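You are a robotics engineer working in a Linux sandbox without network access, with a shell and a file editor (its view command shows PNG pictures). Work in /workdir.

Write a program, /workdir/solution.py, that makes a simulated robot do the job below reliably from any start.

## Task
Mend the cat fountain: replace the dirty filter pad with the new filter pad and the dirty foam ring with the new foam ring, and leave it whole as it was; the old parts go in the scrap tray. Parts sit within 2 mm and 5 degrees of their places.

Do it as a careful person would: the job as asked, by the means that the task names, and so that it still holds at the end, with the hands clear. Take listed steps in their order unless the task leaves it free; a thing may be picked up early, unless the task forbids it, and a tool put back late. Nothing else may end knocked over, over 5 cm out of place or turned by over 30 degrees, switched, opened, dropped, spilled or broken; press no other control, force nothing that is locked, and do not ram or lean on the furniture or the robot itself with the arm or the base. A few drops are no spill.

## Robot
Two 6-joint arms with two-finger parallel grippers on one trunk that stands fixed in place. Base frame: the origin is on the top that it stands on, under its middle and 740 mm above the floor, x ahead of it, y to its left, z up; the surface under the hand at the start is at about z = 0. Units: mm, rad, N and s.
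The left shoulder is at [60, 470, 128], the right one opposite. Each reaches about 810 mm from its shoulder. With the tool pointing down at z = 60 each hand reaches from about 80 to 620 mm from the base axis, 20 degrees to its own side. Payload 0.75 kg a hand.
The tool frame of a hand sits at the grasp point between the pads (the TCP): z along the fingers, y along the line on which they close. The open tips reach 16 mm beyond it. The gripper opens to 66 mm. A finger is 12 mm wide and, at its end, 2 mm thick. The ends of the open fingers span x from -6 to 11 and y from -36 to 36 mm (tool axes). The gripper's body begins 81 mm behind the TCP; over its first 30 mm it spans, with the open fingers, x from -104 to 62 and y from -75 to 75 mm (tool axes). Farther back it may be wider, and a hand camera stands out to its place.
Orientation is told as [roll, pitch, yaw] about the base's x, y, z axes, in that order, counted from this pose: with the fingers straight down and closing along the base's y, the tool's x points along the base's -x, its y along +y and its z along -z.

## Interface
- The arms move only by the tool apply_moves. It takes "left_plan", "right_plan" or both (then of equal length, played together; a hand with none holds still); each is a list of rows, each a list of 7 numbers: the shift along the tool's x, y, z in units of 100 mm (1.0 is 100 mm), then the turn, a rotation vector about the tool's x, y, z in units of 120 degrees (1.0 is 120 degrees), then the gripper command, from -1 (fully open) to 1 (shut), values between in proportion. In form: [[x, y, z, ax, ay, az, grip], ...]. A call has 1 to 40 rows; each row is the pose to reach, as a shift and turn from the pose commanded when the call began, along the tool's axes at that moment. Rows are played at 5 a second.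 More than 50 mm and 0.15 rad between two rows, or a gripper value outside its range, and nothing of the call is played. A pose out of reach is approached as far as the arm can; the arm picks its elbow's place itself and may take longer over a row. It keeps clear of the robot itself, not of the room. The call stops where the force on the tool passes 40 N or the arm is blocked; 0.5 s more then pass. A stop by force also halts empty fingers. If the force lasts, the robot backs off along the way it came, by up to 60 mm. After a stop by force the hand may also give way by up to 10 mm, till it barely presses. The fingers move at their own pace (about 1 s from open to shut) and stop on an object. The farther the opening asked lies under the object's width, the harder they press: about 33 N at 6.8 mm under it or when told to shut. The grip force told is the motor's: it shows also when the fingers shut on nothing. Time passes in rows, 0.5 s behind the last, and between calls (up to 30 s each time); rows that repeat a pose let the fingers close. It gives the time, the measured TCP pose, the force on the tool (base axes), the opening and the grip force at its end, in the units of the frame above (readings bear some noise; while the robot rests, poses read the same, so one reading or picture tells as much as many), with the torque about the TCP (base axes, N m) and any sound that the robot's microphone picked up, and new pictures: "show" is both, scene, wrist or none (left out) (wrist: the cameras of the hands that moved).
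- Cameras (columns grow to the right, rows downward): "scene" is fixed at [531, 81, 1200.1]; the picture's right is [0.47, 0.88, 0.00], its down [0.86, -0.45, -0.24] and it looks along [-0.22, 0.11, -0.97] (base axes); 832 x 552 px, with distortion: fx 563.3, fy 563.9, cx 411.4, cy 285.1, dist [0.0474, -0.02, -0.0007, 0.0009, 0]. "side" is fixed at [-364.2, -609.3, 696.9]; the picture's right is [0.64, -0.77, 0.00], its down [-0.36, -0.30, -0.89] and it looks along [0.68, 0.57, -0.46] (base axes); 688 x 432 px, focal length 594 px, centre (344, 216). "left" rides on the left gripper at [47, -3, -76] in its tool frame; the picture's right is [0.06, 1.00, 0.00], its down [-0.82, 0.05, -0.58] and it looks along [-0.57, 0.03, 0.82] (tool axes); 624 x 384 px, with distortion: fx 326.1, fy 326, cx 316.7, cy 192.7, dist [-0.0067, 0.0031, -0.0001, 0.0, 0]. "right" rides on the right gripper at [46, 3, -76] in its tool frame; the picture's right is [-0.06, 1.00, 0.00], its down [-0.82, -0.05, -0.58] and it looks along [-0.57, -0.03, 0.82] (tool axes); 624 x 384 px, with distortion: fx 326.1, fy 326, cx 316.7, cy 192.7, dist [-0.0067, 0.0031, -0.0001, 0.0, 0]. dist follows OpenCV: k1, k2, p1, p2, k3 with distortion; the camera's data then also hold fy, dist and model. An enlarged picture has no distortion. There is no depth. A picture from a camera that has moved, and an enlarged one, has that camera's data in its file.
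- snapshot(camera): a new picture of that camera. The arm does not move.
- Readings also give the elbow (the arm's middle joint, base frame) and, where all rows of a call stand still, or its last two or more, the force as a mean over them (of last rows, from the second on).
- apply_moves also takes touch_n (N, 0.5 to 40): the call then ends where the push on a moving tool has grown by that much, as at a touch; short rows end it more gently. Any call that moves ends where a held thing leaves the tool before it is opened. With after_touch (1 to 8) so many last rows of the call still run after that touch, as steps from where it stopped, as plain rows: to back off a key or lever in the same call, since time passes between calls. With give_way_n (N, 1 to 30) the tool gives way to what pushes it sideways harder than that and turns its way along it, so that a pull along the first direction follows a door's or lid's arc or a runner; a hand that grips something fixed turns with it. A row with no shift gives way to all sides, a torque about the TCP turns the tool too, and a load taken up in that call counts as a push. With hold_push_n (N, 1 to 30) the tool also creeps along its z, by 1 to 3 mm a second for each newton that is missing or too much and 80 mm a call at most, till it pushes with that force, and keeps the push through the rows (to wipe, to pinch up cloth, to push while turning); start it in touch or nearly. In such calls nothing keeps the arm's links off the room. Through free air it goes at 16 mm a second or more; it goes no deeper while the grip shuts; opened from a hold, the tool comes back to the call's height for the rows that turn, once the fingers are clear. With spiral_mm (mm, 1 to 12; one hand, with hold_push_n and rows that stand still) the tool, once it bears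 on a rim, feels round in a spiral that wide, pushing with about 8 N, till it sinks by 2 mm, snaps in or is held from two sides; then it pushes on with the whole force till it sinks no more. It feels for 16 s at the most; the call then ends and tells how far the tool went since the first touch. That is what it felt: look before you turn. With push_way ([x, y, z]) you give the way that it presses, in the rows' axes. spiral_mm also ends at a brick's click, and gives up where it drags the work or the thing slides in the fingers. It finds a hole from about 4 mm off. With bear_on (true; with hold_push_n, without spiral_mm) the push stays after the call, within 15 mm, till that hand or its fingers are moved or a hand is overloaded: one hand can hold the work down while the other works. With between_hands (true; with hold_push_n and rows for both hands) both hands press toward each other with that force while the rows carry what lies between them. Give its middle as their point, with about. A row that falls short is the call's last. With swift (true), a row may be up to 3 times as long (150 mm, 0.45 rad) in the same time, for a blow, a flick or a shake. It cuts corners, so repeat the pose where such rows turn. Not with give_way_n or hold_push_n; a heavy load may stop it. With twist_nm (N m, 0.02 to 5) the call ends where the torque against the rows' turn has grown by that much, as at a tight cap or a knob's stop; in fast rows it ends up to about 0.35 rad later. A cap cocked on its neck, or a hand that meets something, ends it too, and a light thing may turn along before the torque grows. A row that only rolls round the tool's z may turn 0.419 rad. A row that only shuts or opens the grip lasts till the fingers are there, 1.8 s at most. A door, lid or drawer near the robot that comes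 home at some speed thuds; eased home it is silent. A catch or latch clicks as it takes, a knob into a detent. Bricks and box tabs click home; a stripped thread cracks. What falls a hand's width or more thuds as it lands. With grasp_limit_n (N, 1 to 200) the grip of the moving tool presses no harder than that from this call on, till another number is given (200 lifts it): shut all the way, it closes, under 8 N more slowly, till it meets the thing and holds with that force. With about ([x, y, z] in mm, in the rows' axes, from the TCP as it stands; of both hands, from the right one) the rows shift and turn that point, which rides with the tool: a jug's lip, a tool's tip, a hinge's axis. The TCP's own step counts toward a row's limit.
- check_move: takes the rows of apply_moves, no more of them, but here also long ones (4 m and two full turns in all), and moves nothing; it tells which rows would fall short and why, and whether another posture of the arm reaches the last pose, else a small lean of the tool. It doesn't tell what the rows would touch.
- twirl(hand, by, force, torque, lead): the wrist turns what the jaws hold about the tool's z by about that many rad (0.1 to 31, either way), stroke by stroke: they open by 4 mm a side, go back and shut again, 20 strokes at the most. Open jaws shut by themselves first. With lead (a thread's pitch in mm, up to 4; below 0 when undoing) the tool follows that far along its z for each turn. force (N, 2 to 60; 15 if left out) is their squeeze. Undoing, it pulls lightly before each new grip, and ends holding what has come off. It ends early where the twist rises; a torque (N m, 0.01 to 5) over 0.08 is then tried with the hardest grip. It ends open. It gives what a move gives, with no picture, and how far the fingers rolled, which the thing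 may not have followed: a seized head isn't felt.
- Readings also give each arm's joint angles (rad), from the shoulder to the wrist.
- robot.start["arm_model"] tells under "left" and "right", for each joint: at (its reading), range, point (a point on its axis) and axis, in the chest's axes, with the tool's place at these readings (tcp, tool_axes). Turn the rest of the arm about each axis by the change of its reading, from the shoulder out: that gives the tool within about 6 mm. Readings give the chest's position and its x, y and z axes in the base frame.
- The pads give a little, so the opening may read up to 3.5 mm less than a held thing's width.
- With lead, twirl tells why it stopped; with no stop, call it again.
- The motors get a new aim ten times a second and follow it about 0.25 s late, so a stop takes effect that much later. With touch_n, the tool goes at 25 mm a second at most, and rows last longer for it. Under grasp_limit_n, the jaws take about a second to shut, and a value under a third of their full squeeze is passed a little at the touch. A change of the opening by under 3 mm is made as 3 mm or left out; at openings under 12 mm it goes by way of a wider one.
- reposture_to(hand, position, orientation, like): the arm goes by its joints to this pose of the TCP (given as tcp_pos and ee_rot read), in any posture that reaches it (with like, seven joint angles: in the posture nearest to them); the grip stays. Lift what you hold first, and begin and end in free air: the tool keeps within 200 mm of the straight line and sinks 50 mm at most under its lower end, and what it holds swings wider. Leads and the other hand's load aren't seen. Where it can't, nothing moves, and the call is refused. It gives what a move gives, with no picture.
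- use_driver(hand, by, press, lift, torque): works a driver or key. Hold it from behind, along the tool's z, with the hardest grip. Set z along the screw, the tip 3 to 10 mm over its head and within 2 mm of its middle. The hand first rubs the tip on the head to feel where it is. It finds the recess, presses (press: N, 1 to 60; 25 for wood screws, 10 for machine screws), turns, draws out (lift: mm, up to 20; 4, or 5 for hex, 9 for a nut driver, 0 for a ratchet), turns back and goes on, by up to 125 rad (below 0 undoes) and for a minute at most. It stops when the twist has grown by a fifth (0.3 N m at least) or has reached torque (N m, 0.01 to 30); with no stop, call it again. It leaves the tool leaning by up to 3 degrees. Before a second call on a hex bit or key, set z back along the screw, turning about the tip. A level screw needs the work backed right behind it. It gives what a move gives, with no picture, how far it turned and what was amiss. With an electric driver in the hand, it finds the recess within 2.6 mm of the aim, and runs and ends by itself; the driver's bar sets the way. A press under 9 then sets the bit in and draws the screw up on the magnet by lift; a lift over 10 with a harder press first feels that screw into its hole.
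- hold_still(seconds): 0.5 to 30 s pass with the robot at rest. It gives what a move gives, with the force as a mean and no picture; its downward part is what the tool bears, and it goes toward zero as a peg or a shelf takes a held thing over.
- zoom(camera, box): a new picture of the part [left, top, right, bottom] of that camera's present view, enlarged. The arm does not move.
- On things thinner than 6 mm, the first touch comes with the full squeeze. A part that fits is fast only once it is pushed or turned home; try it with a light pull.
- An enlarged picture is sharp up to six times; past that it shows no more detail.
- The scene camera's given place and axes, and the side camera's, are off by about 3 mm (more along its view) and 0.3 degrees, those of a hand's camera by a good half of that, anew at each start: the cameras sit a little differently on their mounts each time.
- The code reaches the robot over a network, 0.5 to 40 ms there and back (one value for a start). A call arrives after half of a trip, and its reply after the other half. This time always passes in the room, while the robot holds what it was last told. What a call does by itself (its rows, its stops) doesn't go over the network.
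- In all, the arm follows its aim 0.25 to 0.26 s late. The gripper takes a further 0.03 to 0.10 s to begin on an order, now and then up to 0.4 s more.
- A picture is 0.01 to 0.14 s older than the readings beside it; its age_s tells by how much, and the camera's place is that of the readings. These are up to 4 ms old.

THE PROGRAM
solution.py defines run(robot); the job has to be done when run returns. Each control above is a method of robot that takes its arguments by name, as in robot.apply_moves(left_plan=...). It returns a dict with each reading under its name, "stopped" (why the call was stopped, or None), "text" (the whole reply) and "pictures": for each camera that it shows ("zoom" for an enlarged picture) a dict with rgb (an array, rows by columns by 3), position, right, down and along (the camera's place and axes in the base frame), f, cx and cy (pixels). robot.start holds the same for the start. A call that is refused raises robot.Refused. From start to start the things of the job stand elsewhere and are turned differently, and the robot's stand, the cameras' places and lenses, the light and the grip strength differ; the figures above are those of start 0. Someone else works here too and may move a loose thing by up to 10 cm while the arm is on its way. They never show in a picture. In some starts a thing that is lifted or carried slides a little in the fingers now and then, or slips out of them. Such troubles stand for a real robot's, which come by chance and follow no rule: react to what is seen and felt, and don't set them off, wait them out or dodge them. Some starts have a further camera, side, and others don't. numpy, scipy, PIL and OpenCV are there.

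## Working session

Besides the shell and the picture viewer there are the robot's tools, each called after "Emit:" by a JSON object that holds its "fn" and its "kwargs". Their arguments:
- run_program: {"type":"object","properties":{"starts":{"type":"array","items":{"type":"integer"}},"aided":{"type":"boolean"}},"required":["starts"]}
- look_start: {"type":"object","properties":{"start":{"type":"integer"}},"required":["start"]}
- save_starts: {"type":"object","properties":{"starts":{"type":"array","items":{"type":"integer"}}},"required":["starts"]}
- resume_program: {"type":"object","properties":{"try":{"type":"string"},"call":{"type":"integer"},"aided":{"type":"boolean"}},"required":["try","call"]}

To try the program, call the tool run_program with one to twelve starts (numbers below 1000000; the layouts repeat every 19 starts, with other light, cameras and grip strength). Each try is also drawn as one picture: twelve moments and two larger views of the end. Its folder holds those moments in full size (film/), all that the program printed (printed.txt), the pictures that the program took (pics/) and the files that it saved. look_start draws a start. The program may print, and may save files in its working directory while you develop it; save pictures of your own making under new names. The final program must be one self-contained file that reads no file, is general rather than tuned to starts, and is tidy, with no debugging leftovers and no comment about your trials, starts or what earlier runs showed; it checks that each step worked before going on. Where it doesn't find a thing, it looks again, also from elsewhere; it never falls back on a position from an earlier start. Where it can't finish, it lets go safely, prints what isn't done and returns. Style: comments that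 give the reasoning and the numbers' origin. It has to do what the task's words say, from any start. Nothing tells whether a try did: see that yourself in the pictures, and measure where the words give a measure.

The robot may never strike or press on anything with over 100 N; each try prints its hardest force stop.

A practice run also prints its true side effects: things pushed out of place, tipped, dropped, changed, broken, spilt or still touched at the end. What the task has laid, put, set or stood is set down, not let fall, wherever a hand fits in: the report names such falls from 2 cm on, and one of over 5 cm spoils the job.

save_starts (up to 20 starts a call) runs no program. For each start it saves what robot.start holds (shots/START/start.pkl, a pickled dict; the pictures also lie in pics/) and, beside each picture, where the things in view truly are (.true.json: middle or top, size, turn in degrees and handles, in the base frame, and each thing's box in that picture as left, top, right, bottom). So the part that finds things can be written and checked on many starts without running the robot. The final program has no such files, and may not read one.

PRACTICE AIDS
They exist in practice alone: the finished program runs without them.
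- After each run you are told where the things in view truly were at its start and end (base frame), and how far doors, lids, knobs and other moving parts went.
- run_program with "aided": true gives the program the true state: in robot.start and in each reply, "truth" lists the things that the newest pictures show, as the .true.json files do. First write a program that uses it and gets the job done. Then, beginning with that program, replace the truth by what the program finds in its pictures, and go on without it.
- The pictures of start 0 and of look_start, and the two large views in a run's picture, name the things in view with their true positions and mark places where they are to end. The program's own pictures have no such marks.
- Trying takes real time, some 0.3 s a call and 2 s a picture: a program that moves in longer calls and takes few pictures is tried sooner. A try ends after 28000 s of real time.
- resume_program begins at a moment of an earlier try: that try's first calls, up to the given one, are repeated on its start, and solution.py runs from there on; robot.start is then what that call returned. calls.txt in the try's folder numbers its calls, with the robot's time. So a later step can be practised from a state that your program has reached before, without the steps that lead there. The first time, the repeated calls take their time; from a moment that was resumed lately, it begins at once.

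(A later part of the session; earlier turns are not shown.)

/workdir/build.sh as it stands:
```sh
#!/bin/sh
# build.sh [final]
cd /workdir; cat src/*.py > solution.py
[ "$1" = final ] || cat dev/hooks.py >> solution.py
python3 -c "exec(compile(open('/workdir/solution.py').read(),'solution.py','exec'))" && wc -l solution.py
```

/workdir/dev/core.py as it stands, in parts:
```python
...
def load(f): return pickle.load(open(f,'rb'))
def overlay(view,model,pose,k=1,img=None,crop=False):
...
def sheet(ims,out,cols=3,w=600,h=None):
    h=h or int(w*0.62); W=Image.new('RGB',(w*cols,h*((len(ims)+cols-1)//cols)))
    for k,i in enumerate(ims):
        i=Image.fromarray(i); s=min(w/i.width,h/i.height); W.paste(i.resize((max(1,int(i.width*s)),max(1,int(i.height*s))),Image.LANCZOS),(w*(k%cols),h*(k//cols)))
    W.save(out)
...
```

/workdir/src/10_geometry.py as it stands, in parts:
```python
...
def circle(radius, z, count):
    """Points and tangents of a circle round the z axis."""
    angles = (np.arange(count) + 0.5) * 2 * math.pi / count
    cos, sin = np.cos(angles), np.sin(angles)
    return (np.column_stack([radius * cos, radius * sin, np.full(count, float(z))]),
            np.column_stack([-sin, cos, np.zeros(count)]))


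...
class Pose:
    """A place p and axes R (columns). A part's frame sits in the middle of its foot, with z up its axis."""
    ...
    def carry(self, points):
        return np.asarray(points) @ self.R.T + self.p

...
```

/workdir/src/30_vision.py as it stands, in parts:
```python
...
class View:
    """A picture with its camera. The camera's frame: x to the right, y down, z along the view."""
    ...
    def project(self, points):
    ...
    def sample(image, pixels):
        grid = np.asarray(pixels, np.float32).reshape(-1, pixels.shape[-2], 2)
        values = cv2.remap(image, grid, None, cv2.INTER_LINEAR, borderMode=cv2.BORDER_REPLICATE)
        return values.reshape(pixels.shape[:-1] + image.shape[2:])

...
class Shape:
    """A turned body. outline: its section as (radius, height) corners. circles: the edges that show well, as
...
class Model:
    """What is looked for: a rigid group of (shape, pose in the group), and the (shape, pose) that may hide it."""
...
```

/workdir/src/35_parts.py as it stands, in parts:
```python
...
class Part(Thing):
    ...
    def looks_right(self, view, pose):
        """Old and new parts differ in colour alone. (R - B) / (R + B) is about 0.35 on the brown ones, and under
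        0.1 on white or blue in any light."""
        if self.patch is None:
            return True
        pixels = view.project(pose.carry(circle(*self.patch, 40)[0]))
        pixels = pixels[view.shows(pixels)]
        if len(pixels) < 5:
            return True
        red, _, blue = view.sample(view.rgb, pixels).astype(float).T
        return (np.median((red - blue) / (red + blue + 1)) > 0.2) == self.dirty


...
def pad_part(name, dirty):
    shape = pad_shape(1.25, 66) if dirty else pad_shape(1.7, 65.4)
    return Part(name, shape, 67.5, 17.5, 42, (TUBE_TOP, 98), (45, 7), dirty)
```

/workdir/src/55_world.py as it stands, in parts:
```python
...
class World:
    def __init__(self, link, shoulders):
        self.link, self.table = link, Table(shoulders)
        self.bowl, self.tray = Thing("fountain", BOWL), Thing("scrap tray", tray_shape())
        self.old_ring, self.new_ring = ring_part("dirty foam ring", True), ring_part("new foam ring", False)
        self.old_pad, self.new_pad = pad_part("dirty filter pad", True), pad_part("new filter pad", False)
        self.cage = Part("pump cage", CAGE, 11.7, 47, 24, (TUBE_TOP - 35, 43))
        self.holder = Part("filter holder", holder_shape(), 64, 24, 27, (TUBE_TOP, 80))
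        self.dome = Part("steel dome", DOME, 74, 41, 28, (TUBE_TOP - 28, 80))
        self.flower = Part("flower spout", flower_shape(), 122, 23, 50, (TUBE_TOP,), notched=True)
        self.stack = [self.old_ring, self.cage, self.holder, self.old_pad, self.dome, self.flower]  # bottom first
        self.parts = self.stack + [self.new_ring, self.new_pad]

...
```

```bash
cd /workdir && cut -c1-190 runs/010_start1/log.txt | sed -n '150,400p' | grep -v "along" | sed 's/  */ /g' | head -90
```

```text
 71 123.0 12s put_down left <[370. 340. 0.] tilt0.0 yaw37.2>
 72 127.4 12s see_grip left
 73 127.4 12s search v031 [<[369.68 339.72 35.12] tilt0.3 yaw37.0> share0.95 n117] d [-0.05 -0. 0.07]
 73 127.4 12s = grip pinch[ 0.01 0.03 -0.2 ] axis[ 0.09 -0.15 -57.3 ] true[366. 340. 60.] foot35.0 tilt0 yaw-37.0
 73 127.4 12s lower left <H[372.32 339.02 46.79] lean0.2 yaw-23>
 77 133.4 12s = 0.00
 77 133.4 12s let_go left <[370. 340. 0.] tilt0.0 yaw37.2> 45
 78 135.5 12s set_fingers (50.0,) -> 49.8 gf0.0
 79 137.9 12s sight left steel dome
 80 137.9 12s search v032 [<[370.24 340.05 -0.59] tilt0.2 yaw37.2> share0.94 n181] d [ 0.24 0.05 -0.59]
 80 137.9 12s add True [<[370.24 340.05 -0.59] tilt0.2 yaw37.2> share0.94 n181] label17 cost10 n14 place[370.06 340.08]
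 80 137.9 12s = True <[370.06 340.08 0. ] tilt0.0 yaw37.2> true[367. 340. 24.] foot0.0 tilt0 yaw-36.0
 80 137.9 12s scrap dirty filter pad
 80 137.9 12s pick left dirty filter pad
 80 137.9 12s locate left dirty filter pad
 82 141.9 12s sight left dirty filter pad 20 v033
 82 141.9 12s search v033 [<[250.19 138.28 66.99] tilt0.0 yaw-13.6> share0.92 n969] d [-0.14 0.16 -0.51]
 82 141.9 12s add True [<[250.09 138.07 -0.77] tilt0.2 yaw-13.6> share0.88 n233] label16 cost14 n15 place[250.19 138.03]
 82 141.9 12s = True <[250.2 138.18 67.5 ] tilt0.0 yaw-13.6> true[246. 139. 78.] foot67.0 tilt0 yaw-74.0
 83 143.5 12s set_fingers (64.0,) -> 63.8 gf0.1
 84 146.1 12s sight left dirty filter pad
 85 146.1 12s search v034 [<[250.18 138.43 67.63] tilt0.1 yaw-13.7> share0.89 n737] d [-0.02 0.25 0.13]
 85 146.1 12s add True [<[249.98 138.42 0.08] tilt0.2 yaw-13.7> share0.82 n182] label16 cost14 n16 place[250.16 138.08]
 85 146.1 12s = True <[250.22 138.39 67.5 ] tilt0.0 yaw-13.7> true[246. 139. 78.] foot67.0 tilt0 yaw-74.0
 88 149.3 12s lower left <H[251.46 136.22 128. ] lean0.0 yaw-60>
 92 155.8 12s = 0.00
 92 155.8 12s sight left dirty filter pad
 93 155.8 13s search v035 [<[250.55 138.27 67.7 ] tilt0.2 yaw-13.6> share0.72 n536] d [ 0.33 -0.12 0.2 ]
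 93 155.8 13s add True [<[250.37 137.54 -0.07] tilt0.2 yaw-13.6> share0.64 n129] label16 cost17 n17 place[250.25 138.18]
 93 155.8 13s = True <[250.51 138.53 67.5 ] tilt0.0 yaw-13.7> true[246. 139. 78.] foot67.0 tilt0 yaw-74.0
 93 155.8 13s lower left <H[251.75 136.36 93. ] lean0.0 yaw-60>
 97 161.9 13s = 0.00
 98 164.3 13s set_fingers (0, 15) -> 41.0 gf12.4
 99 167.8 13s see_grip left
 100 167.8 13s search v036 [<[250.11 137.96 152.95] tilt0.7 yaw-13.7> share0.88 n249] d [-0.04 0.18 0.57]
 100 167.8 13s = grip pinch[ 0.1 -0.02 -0.86] axis[ 0.33 -0.17 -57.29] true[246. 138. 162.] foot151.0 tilt0 yaw-74.0
 100 167.8 13s free_place left .
 100 167.8 13s put_down left <[165. -45. 0.] tilt0.0 yaw-31.9>
 101 172.1 13s see_grip left
 102 172.1 13s search v037 [<[163.95 -44.48 34.97] tilt0.3 yaw-32.2> share0.89 n253] d [ 0.02 -0.01 0. ]
 102 172.1 13s = grip pinch[ 0.08 0.01 -0.86] axis[ 0.29 -0.13 -57.29] true[159. -44. 45.] foot33.0 tilt0 yaw-92.0
 102 172.1 13s lower left <H[165.53 -47.56 22.62] lean0.3 yaw-78>
 106 177.9 13s = 0.00
 106 177.9 13s let_go left <[165. -45. 0.] tilt0.0 yaw-31.9> 45
 107 179.2 13s set_fingers (64.0,) -> 64.2 gf0.1
 108 181.5 13s sight left dirty filter pad
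 109 181.5 13s search v038 [<[165.68 -45.99 0.88] tilt0.3 yaw-32.0> share0.96 n348] d [ 0.68 -0.99 0.88]
 109 181.5 13s add True [<[165.68 -45.99 0.88] tilt0.3 yaw-32.0> share0.96 n348] label19 cost21 n18 place[165.75 -46. ]
 109 181.5 13s = True <[165.75 -46. 0. ] tilt0.0 yaw-32.0> true[161. -45. 11.] foot0.0 tilt0 yaw-92.0
 109 181.5 13s rest left
 111 191.7 13s calibrate right dirty filter pad ((0,0),(-45,15),(30,15))
 111 191.7 13s locate right dirty filter pad 0.00 0.00
 113 197.7 13s sight right dirty filter pad 20 v039
 113 197.7 13s search v039 [<[157.63 -36.59 2.91] tilt2.2 yaw-29.4> share0.96 n516] d [-8.12 9.41 2.91]
 113 197.7 13s = False <[165.75 -46. 0. ] tilt0.0 yaw-32.0> true[161. -45. 11.] foot0.0 tilt0 yaw-92.0
 113 197.7 13s discover v039 dirty filter pad
 113 197.7 16s search v039 [<[157.61 -36.66 3.1 ] tilt1.9 yaw30.6> share0.95 n512] d [ 0.23 -2.33 3.1 ]
 113 197.7 16s search v039 [<[277.08 279.31 1.52] tilt0.0 yaw19.7> share0.39 n59] d [18.76 -4.6 1.52]
 113 197.7 16s search v039 [<[ 55.71 295.66 -0.41] tilt0.0 yaw33.1> share0.37 n60] d [-1.83 -1.23 -0.41]
 113 197.7 17s search v039 [<[ 158.71 -114.32 2.25] tilt0.1 yaw31.3> share0.35 n100] d [2.97 2.11 2.25]
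 113 197.7 17s = False <[165.75 -46. 0. ] tilt0.0 yaw-32.0> true[161. -45. 11.] foot0.0 tilt0 yaw-92.0
 113 197.7 17s find dirty filter pad
 113 197.7 17s rest left
 113 197.7 17s rest right
 115 207.2 17s discover v040 dirty filter pad
 116 207.2 20s search v041 [<[267.79 504.93 -2.19] tilt0.3 yaw13.2> share0.77 n476] d [ 1.85 0.78 -2.19]
 117 207.2 20s search v042 [<[166. -46.67 -3.06] tilt0.3 yaw28.2> share0.92 n567] d [ 0.19 -0.87 -3.06]
 117 207.2 20s = True <[166. -46.67 0. ] tilt0.0 yaw-31.8> true[161. -45. 11.] foot0.0 tilt0 yaw-92.0
 119 216.8 20s sight right dirty filter pad 20 v043
 119 216.8 21s search v043 [<[157.85 -36.55 2.67] tilt2.2 yaw-29.5> share0.95 n511] d [-8.16 10.12 2.67]
 119 216.8 21s = False <[166. -46.67 0. ] tilt0.0 yaw-31.8> true[161. -45. 11.] foot0.0 tilt0 yaw-92.0
 119 216.8 21s discover v043 dirty filter pad
 119 216.8 23s search v043 [<[157.83 -36.62 2.91] tilt1.9 yaw30.5> share0.95 n510] d [ 0.83 -0.79 2.91]
 119 216.8 23s search v043 [<[263.74 295.13 -4.53] tilt0.0 yaw17.5> share0.37 n71] d [13.36 -4.67 -4.53]
 119 216.8 23s search v043 [<[291.78 286.84 -4.45] tilt0.0 yaw10.6> share0.38 n71] d [-14.29 5.68 -4.45]
 119 216.8 23s search v043 [<[-17.43 10.83 -0.86] tilt0.1 yaw11.1> share0.45 n47] d [ 1.81 -0.04 -0.86]
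 119 216.8 23s = False <[166. -46.67 0. ] tilt0.0 yaw-31.8> true[161. -45. 11.] foot0.0 tilt0 yaw-92.0
 119 216.8 23s find dirty filter pad
 119 216.8 23s rest left
 119 216.8 23s rest right
 121 225.9 23s discover v044 dirty filter pad
 122 225.9 26s search v045 [<[267.84 504.96 -3.41] tilt0.4 yaw12.7> share0.75 n463] d [ 1.9 0.81 -3.41]
 123 225.9 27s search v046 [<[165.9 -46.61 -2.58] tilt0.2 yaw28.2> share0.92 n568] d [ 0.09 -0.81 -2.58]
 123 225.9 27s = True <[165.9 -46.61 0. ] tilt0.0 yaw-31.8> true[161. -45. 11.] foot0.0 tilt0 yaw-92.0
 125 235.2 27s sight right dirty filter pad 20 v047
 125 235.2 27s search v047 [<[158.3 -37.57 2.37] tilt2.1 yaw-29.5> share0.95 n521] d [-7.6 9.04 2.37]
 125 235.2 27s = False <[165.9 -46.61 0. ] tilt0.0 yaw-31.8> true[161. -45. 11.] foot0.0 tilt0 yaw-92.0
 125 235.2 27s discover v047 dirty filter pad
 125 235.2 30s search v047 [<[158.32 -37.63 2.55] tilt1.8 yaw30.5> share0.94 n515] d [ 0.34 -0.65 2.55]
 125 235.2 30s search v047 [<[253.96 269.72 1.36] tilt0.1 yaw17.4> share0.38 n112] d [1.57 0.09 1.36]
```

```bash
cd /workdir && cat >> dev/core.py <<'E'
def searches(run):
    out=[]
    with open(f'/workdir/runs/{run}/searches.pkl','rb') as f:
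        while True:
            try: out.append(pickle.load(f))
            except EOFError: return out
def revive(run,r):
    rgb=cv2.imread(f"/workdir/runs/{run}/v/{r['tag']}.png")[...,::-1]
    p,R=r['cam']; v=View(dict(rgb=rgb,position=p,right=R[:,0],down=R[:,1],along=R[:,2],f=r['focal'][0],fy=r['focal'][1],cx=r['centre'][0]+.5,cy=r['centre'][1]+.5,dist=r['dist']))
    v.hidden=cv2.imdecode(r['hidden'],0); v.joints=r['joints']
    m=Model([(Shape(**s),Pose(*p)) for s,p in r['bodies']],[(Shape(**s),Pose(*p)) for s,p in r['others']])
    return v,m
def show(run,tags,out='/tmp/m.png',cols=3,w=620,k=2,crop=False,which=-1):
    S=searches(run); ims=[]
    for t in tags:
        r=[r for r in S if r['tag']==t][which]; v,m=revive(run,r); ims.append(overlay(v,m,Pose(*r['pose']),k,crop=crop))
    sheet(ims,out,cols,w)
E
ls runs/010_start1 runs/010_start1/v | head -30; python3 - <<'E'
exec(open('/workdir/dev/core.py').read())
run='010_start1'; S=searches(run)
for t,i in(('v009',0),('v017',0),('v033',0),('v038',0),('v039',0),('v042',0),('v041',0)):
    r=[r for r in S if r['tag']==t][i]; v,m=revive(run,r)
    px=v.project(Pose(*r['pose']).carry(circle(45,7,40)[0])); c=np.median(v.sample(v.rgb,px),0); print(t,c,(c[0]-c[2])/(c[0]+c[2]))
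show(run,['v017','v033','v038','v039','v025','v036'],which=0)
E
```

```text
runs/010_start1:
calls.txt
film
film.png
log.txt
pics
printed.txt
searches.pkl
solution.py
v

runs/010_start1/v:
v004.png
v005.png
v007.png
v008.png
v009.png
v010.png
v011.png
v012.png
v013.png
v014.png
v015.png
v016.png
v017.png
v018.png
v023.png
v024.png
v025.png
v026.png
v009 [159. 160. 165.] -0.018518518518518517
v017 [136.  138.5 142.5] -0.02333931777378815
v033 [87.5 75.5 54. ] 0.23674911660777384
v038 [89.  77.  57.5] 0.2150170648464164
v039 [104.   93.5  70. ] 0.19540229885057472
v042 [94.5 80.  59. ] 0.23127035830618892
v041 [151.5 151.5 156.5] -0.016233766233766232
```

View /tmp/m.png

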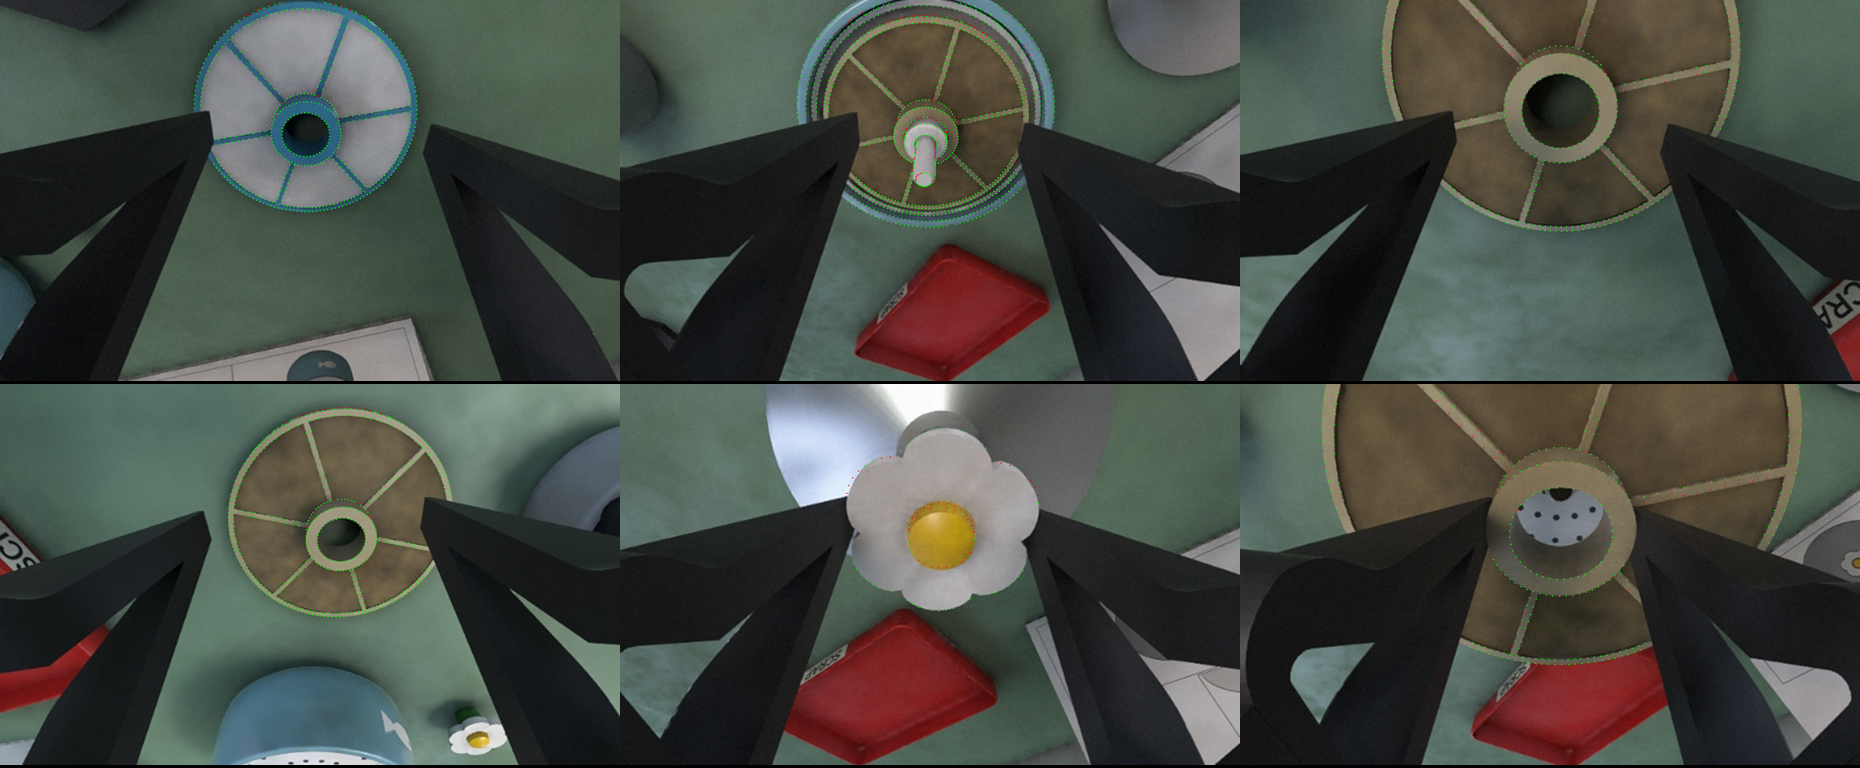

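```bash
cd /workdir && python3 - <<'E'
p='/workdir/src/35_parts.py'; s=open(p).read()
s=s.replace('''Old and new parts differ in colour alone. (R - B) / (R + B) is about 0.35 on the brown ones, and under
        0.1 on white or blue in any light."""''','''Old and new parts differ in colour alone: (R - B) / (R + B) is about 0.2 on the old ones' brown and -0.4 on
        the new ones' blue."""''').replace("> 0.2) == self.dirty","> -0.1) == self.dirty").replace("(45, 7), dirty)","(17.6, 20.5), dirty)")
open(p,'w').write(s)
p='/workdir/src/55_world.py'; s=open(p).read()
s=s.replace("122, 23, 50,","122, 23, 52,")
open(p,'w').write(s)
E
cat > dev/lg <<'E'
#!/bin/sh
# lg run from to [pattern to drop]
awk -v a=$2 -v b=$3 '$1>=a && $1<=b' /workdir/runs/$1*/log.txt | grep -v -E "${4:-^$}" | sed -E 's/^ *([0-9]+) +[0-9.]+ +[0-9]+s/\1/; s/  */ /g; s/\[ /[/g; s/ \]/]/g' | cut -c1-200
E
chmod +x dev/lg; ./build.sh
```

```text
1570 solution.py
```

Emit:
{"fn": "run_program", "kwargs": {"starts": [1], "aided": true}}

```text
start 1: the program ran to its end; ended at 427 s after 245 calls; force stops 0; side effects: cf sponge is still touched; picture: runs/011_start1/film.png
truly, at the start (base frame, mm): cat fountain bowl middle [246.0, 139.0, 69.0], turned -74.0 degrees; foam ring middle [229.0, 302.0, 13.0], turned -84.0 degrees; filter pad middle [264.0, 505.0, 11.0], turned 73.0 degrees; steel dome middle [246.0, 139.0, 98.0], turned -74.0 degrees; flower spout middle [246.0, 139.0, 139.0], turned -74.0 degrees; scrap tray top [440.0, -120.0, 4.0], turned -90.0 degrees; leaflet middle [576.0, 281.0, 133.0], turned -96.0 degrees
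truly, at the end (base frame, mm): cat fountain bowl middle [247.0, 139.0, 69.0], turned -74.0 degrees; foam ring middle [229.0, 302.0, 38.0], turned -84.0 degrees; pump cage middle [25.0, 131.0, 25.0], turned -39.0 degrees; filter holder middle [434.0, 606.0, 17.0], turned 6.0 degrees; filter pad middle [264.0, 505.0, 11.0], turned 73.0 degrees; steel dome middle [367.0, 340.0, 24.0], turned -36.0 degrees; flower spout middle [103.0, 190.0, 17.0], turned 159.0 degrees; dirty filter pad middle [447.0, -163.0, 15.0], turned -130.0 degrees; dirty foam ring middle [442.0, -58.0, 17.0], turned -68.0 degrees; scrap tray top [440.0, -120.0, 4.0], turned -90.0 degrees; leaflet middle [576.0, 281.0, 133.0], turned -96.0 degrees
 part, lambda grip: self.seat_for(arm, part, grip)[1] ** 2)
    ~~~~~~~~~^^^^^^^^^^^^^^^^^^^^^^^^^^^^^^^^^^^^^^^^^^^^^^^^^^^^^^^^^^^^^^^^
  File "solution.py", line 1512, in g
    try: r = f(self, *a, **k)
             ~^^^^^^^^^^^^^^^
  File "solution.py", line 1334, in pick
    self.see_grip(arm)
    ~~~~~~~~~~~~~^^^^^
  File "solution.py", line 1512, in g
    try: r = f(self, *a, **k)
             ~^^^^^^^^^^^^^^^
  File "solution.py", line 1347, in see_grip
    raise Setback(f"the {part.name} does not show in the fingers")
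<run_path>.Setback: the new foam ring does not show in the fingers

calls 245 time 427 cpu 19
```

```bash
cd /workdir; dev/lg 011 150 250 "along|add True" | head -120
```

```text
150 sight left filter holder
151 search v049 [<[250.48 138.23 63.72] tilt0.2 yaw-13.4> share0.90 n608] d [0.06 -0.11 -0.28]
151 = True <[250.45 138.29 64.] tilt0.0 yaw-13.3> true[246. 139. 81.] foot64.0 tilt0 yaw-74.0
153 lower left <H[251.69 136.12 131.] lean0.0 yaw-60>
157 = 0.00
157 sight left filter holder
158 search v050 [<[250.24 138.06 63.92] tilt0.2 yaw-13.3> share0.87 n541] d [-0.21 -0.23 -0.08]
158 = True <[250.26 138.27 64.] tilt0.0 yaw-13.3> true[246. 139. 81.] foot64.0 tilt0 yaw-74.0
158 lower left <H[251.51 136.11 96.] lean0.0 yaw-60>
162 = 0.00
163 set_fingers (0, 15) -> 25.8 gf12.7
164 see_grip left
165 search v051 [<[250.4 137.85 149.21] tilt0.5 yaw-13.1> share0.95 n295] d [0.07 0.11 -0.11]
165 = grip pinch[-0.33 0.07 -1.15] axis[-0.06 0.06 -57.3] true[247. 138. 166.] foot149.0 tilt0 yaw-74.0
165 free_place left .
165 put_down left <[435. 605. 0.] tilt0.0 yaw66.4>
166 see_grip left
167 search v052 [<[435.01 604.35 33.65] tilt0.2 yaw66.3> share0.97 n300] d [-0. -0.01 -0.]
167 = grip pinch[-0.33 0.06 -1.14] axis[-0.08 0.07 -57.3] true[433. 605. 52.] foot35.0 tilt0 yaw6.0
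167 lower left <H[437.06 605.67 28.86] lean0.1 yaw20>
171 = 0.00
171 let_go left <[435. 605. 0.] tilt0.0 yaw66.4> 45
172 set_fingers (49.0,) -> 48.6 gf0.0
173 sight left filter holder
174 search v053 [<[435.73 605.69 -1.55] tilt0.5 yaw66.5> share0.99 n464] d [0.73 0.69 -1.55]
174 = True <[435.71 605.71 0.] tilt0.0 yaw66.5> true[434. 606. 17.] foot0.0 tilt0 yaw6.0
174 park pump cage
174 pick left pump cage
174 locate left pump cage
176 sight left pump cage 20 v054
176 search v054 [<[250.51 138.18 11.66] tilt0.2 yaw2.0> share0.85 n546] d [0.15 -0.05 -0.04]
176 = True <[250.41 138.11 11.7] tilt0.0 yaw0.0> true[246. 139. 37.] foot12.0 tilt0 yaw-74.0
177 set_fingers (46.0,) -> 45.6 gf0.0
178 sight left pump cage
179 search v055 [<[250.4 138.44 11.41] tilt0.2 yaw0.8> share0.86 n396] d [-0.02 0.33 -0.29]
179 = True <[250.23 138.44 11.7] tilt0.0 yaw0.0> true[246. 139. 37.] foot12.0 tilt0 yaw-74.0
180 lower left <H[251.48 136.27 101.7] lean0.0 yaw-60>
186 = 0.00
186 sight left pump cage
187 search v056 [<[250.67 138.38 11.43] tilt0.1 yaw-1.3> share0.81 n349] d [0.43 -0.07 -0.27]
187 = True <[250.63 138.27 11.7] tilt0.0 yaw0.0> true[246. 139. 37.] foot12.0 tilt0 yaw-74.0
187 lower left <H[251.88 136.1 66.7] lean0.0 yaw-60>
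191 = 0.00
192 set_fingers (0, 15) -> 22.4 gf12.4
193 see_grip left
194 search v057 [<[250.22 137.81 150.27] tilt0.6 yaw0.1> share0.84 n115] d [-0.41 0.89 -0.18]
194 = grip pinch[0.31 0.03 -1.78] axis[0.15 -0.08 -57.3] true[247. 138. 176.] foot151.0 tilt0 yaw-74.0
194 free_place left .
194 put_down left <[30. 130. 0.] tilt0.0 yaw34.9>
195 see_grip left
196 search v058 [<[30.75 130.06 33.49] tilt0.3 yaw34.7> share0.89 n123] d [0.05 -0.17 -0.09]
196 = grip pinch[0.29 0.1 -1.69] axis[0.27 0.17 -57.29] true[26. 131. 60.] foot35.0 tilt0 yaw-39.0
196 lower left <H[32.5 128.7 51.29] lean0.3 yaw-25>
200 = 0.00
200 let_go left <[30. 130. 0.] tilt0.0 yaw34.9> 45
201 set_fingers (46.0,) -> 45.6 gf0.0
202 sight left pump cage
203 search v059 [<[29.44 129.88 -0.69] tilt0.1 yaw37.9> share0.95 n181] d [-0.56 -0.12 -0.69]
203 = True <[29.26 129.92 0.] tilt0.0 yaw34.9> true[25. 131. 25.] foot0.0 tilt0 yaw-39.0
203 scrap dirty foam ring
203 pick left dirty foam ring
203 locate left dirty foam ring
205 sight left dirty foam ring 20 v060
205 search v060 [<[250.4 138.38 16.68] tilt0.1 yaw-1.4> share0.88 n528] d [-0.13 0.26 -0.32]
205 = True <[250.21 138.57 17.] tilt0.0 yaw0.0> true[246. 139. 30.] foot17.0 tilt0 yaw-74.0
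206 set_fingers (73.0,) -> 65.7 gf0.0
207 sight left dirty foam ring
208 search v061 [<[249.76 138.59 17.16] tilt0.0 yaw-0.1> share0.79 n247] d [-0.45 0.02 0.16]
208 = True <[250.25 138.03 17.] tilt0.0 yaw0.0> true[246. 139. 30.] foot17.0 tilt0 yaw-74.0
209 lower left <H[250.06 138.36 78.37] lean20.0 yaw-60>
217 = 0.00
217 sight left dirty foam ring
218 search v062 [<[250.33 138.56 16.89] tilt0.1 yaw0.3> share0.86 n303] d [0.07 0.54 -0.11]
218 = True <[250.3 138.29 17.] tilt0.0 yaw0.0> true[246. 139. 30.] foot17.0 tilt0 yaw-74.0
218 lower left <H[250.1 138.63 43.37] lean20.0 yaw-60>
222 = 0.00
223 set_fingers (0, 6) -> 49.0 gf5.4
224 see_grip left
225 search v063 [<[250.89 137.39 152.18] tilt0.4 yaw-0.1> share0.85 n140] d [0.34 -0.59 0.2]
225 = grip pinch[3.18 -0.03 3.84] axis[-20.17 -0.01 -53.63] true[247. 138. 165.] foot152.0 tilt0 yaw-74.0
225 tray_place left dirty foam ring
225 put_down left <[446.3 -58.52 4.] tilt0.0 yaw6.2>
226 see_grip left
227 search v064 [<[446.68 -57.38 34.3] tilt0.4 yaw6.3> share0.84 n137] d [-0.02 0.02 0.06]
227 = grip pinch[3.19 -0.05 3.77] axis[-20.15 -0.05 -53.64] true[442. -57. 47.] foot33.0 tilt1 yaw-67.0
227 lower left <H[447.05 -59.44 33.02] lean20.6 yaw-54>
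230 = 0.00
230 let_go left <[446.3 -58.52 4.] tilt0.0 yaw6.2> 45
231 set_fingers (73.0,) -> 66.1 gf0.0
232 sight left dirty foam ring
233 search v065 [<[446.84 -58.55 4.87] tilt0.3 yaw5.5> share0.89 n131] d [0.53 -0.03 0.87]
233 = True <[447.02 -58.9 4.] tilt0.0 yaw6.2> true[442. -58. 17.] foot4.0 tilt0 yaw-68.0
233 install new foam ring
233 pick left new foam ring .
233 locate left new foam ring
235 sight left new foam ring 20 v066
235 search v066 [<[232.07 301.44 -0.05] tilt0.3 yaw0.0> share0.95 n191] d [0.11 -0.13 -0.05]
235 = True <[231.95 301.57 0.] tilt0.0 yaw0.0> true[229. 302. 13.] foot0.0 tilt0 yaw-84.0
236 set_fingers (73.0,) -> 66.1 gf0.1
237 sight left new foam ring
238 search v067 [<[231.97 301.64 -0.04] tilt0.1 yaw0.0> share0.93 n163] d [0.02 0.07 -0.04]
238 = True <[231.96 301.57 0.] tilt0.0 yaw0.0> true[229. 302. 13.] foot0.0 tilt0 yaw-84.0
238 lower left <H[231.68 301.84 26.37] lean20.0 yaw-44>
242 = 0.00
243 set_fingers (0, 6) -> 44.1 gf4.9
244 see_grip left
245 search v068 [<[230.12 299.54 24.62] tilt1.0 yaw-0.1> share0.45 n65] d [-1.53 -2.12 0.13]
245 search v068 [<[227.8 299.3 26.73] tilt6.9 yaw0.2> share0.40 n50] d [-2.1 -4.08 2.05]
245 search v068 [<[230.81 298.32 23.51] tilt7.4 yaw0.1> share0.45 n70] d [-2.6 -1.62 -1.13]
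245 search v068 [<[232.52 307.51 28.47] tilt17.9 yaw-0.5> share0.43 n53] d [4.76 2.02 3.07]
245 search v068 [<[235.85 301.2 22.98] tilt16.5 yaw-0.9> share0.37 n61] d [0.29 3.37 -2.34]
245 search v068 [<[223.86 301.41 30.95] tilt29.0 yaw0.2> share0.42 n55] d [-1.5 -6.44 4.02]
245 search v068 [<[235.87 297.43 21.5] tilt29.6 yaw-1.0> share0.47 n63] d [-2.11 1.98 -5.3]
245 !! see_grip Setback the new foam ring does not show in the fingers
245 !! pick Setback the new foam ring does not show in the fingers
245 !! install Setback the new foam ring does not show in the fingers
245 !! mend Setback the new foam ring does not show in the fingers
245 Traceback (most recent call last):
```

View /workdir/runs/011_start1/film.png

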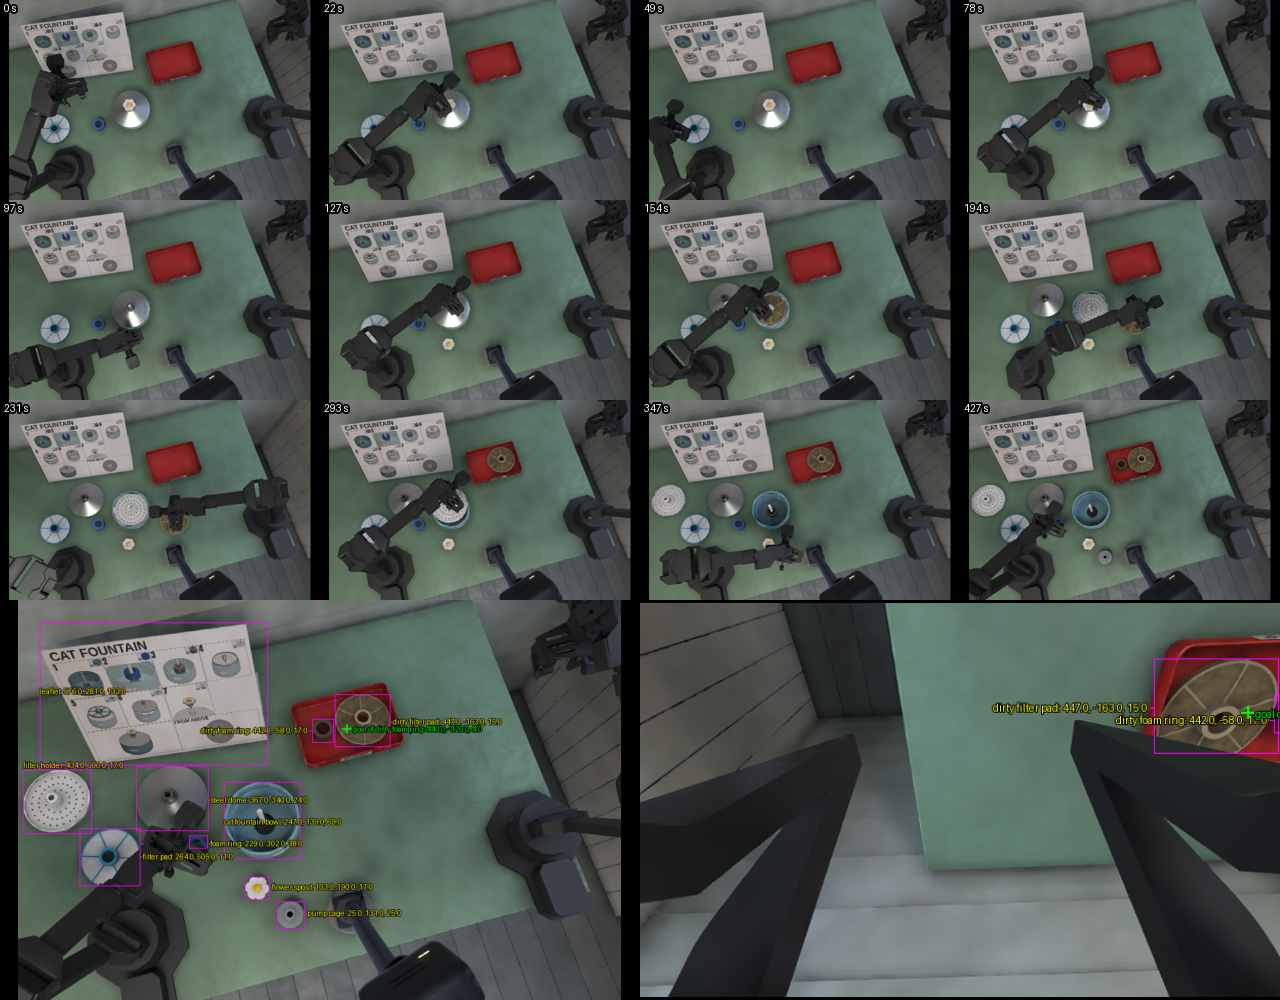

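```bash
cd /workdir && python3 - <<'E'
exec(open('/workdir/dev/core.py').read())
show('011_start1',['v062','v063','v068','v067','v059','v065'],which=0)
E
dev/lg 011 218 225 | grep -v search; dev/lg 011 238 244; dev/lg 011 194 202 | grep along
```

```text
218 add True [<[250.33 138.57 -0.14] tilt0.1 yaw0.3> share0.78 n164] label25 cost56 n29 place[250.29 137.96]
218 = True <[250.3 138.29 17.] tilt0.0 yaw0.0> true[246. 139. 30.] foot17.0 tilt0 yaw-74.0
218 lower left <H[250.1 138.63 43.37] lean20.0 yaw-60>
219 along <H[250.1 138.63 63.56] lean20.0 yaw-60> off[-0.24 0.47 0.1] [0.23 0.16 -0.] F[-0.4 0.1 4.2] w65.7
220 along <H[250.1 138.63 48.56] lean20.0 yaw-60> off[0.11 0.65 -0.89] [-0.13 -0.01 0.35] F[0.7 -0.4 8.] w65.7
221 along <H[250.1 138.63 44.56] lean20.0 yaw-60> off[0.49 0.04 3.21] [-0.44 -0.07 0.47] F[-3.2 6.4 10.2] w65.7
222 along <H[250.1 138.63 43.37] lean20.0 yaw-60> off[0.68 -0.26 4.4] [-0.53 -0.13 0.36] F[-5.7 9.9 12.1] w65.7
222 = 0.00
223 set_fingers (0, 6) -> 49.0 gf5.4
224 along <H[251.11 136.51 184.29] lean20.9 yaw-60> off[0.31 0.12 -1.01] [-0.18 0.09 -0.12] F[1.3 -0.3 -6.5] w49.0
224 see_grip left
225 = grip pinch[3.18 -0.03 3.84] axis[-20.17 -0.01 -53.63] true[247. 138. 165.] foot152.0 tilt0 yaw-74.0
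225 tray_place left dirty foam ring
225 put_down left <[446.3 -58.52 4.] tilt0.0 yaw6.2>
238 search v067 [<[231.97 301.64 -0.04] tilt0.1 yaw0.0> share0.93 n163] d [0.02 0.07 -0.04]
238 add True [<[231.97 301.64 -0.04] tilt0.1 yaw0.0> share0.93 n163] label13 cost58 n32 place[231.96 301.57]
238 = True <[231.96 301.57 0.] tilt0.0 yaw0.0> true[229. 302. 13.] foot0.0 tilt0 yaw-84.0
238 lower left <H[231.68 301.84 26.37] lean20.0 yaw-44>
239 along <H[231.68 301.84 48.36] lean20.0 yaw-44> off[0.11 -1.07 1.61] [-0. -0.3 -0.22] F[-1.3 -0.1 6.4] w66.1
240 along <H[231.68 301.84 33.36] lean20.0 yaw-44> off[0.03 -0.56 1.2] [-0.35 -0.2 0.13] F[-0.5 -0.9 6.2] w66.1
241 along <H[231.68 301.84 28.37] lean20.0 yaw-44> off[0.89 -0.34 0.8] [0.1 -0.24 0.13] F[0.9 1.2 6.5] w66.1
242 along <H[231.68 301.84 26.37] lean20.0 yaw-44> off[0.17 0.04 1.4] [0.1 -0.23 0.07] F[0.2 0.1 6.8] w66.1
242 = 0.00
243 set_fingers (0, 6) -> 44.1 gf4.9
244 along <H[231.79 301.74 51.06] lean20.1 yaw-44> off[-0.3 0.17 -0.51] [-0.16 0. -0.1] F[-0.1 -2. -8.4] w41.8
244 see_grip left
195 along <H[32.55 128.79 88.21] lean0.2 yaw-25> off[0.49 0.16 -1.41] [0.06 -0.22 -0.19] F[0.8 -0.8 3.2] w22.4
197 along <H[32.5 128.7 71.8] lean0.3 yaw-25> off[-0.71 -0.23 0.29] [0.3 0. 0.46] F[-0.8 -1.2 3.6] w22.4
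198 along <H[32.5 128.7 56.8] lean0.3 yaw-25> off[-0.09 -0.22 0.51] [0.1 -0.01 0.42] F[0.1 -2.3 3.6] w22.4
199 along <H[32.5 128.7 52.8] lean0.3 yaw-25> off[-0.21 -0.32 1.31] [-0. 0.05 0.41] F[-0.1 -0.8 4.] w22.4
200 along <H[32.5 128.7 51.29] lean0.3 yaw-25> off[0.08 -0.52 1.22] [0. 0.05 0.4] F[-0.7 -1. 3.5] w22.4
202 along <H[32.59 128.19 97.41] lean0.5 yaw-25> off[-0.3 -1.13 -0.33] [-0.01 -0.07 0.13] F[0. -1.6 -6.8] w45.6
```

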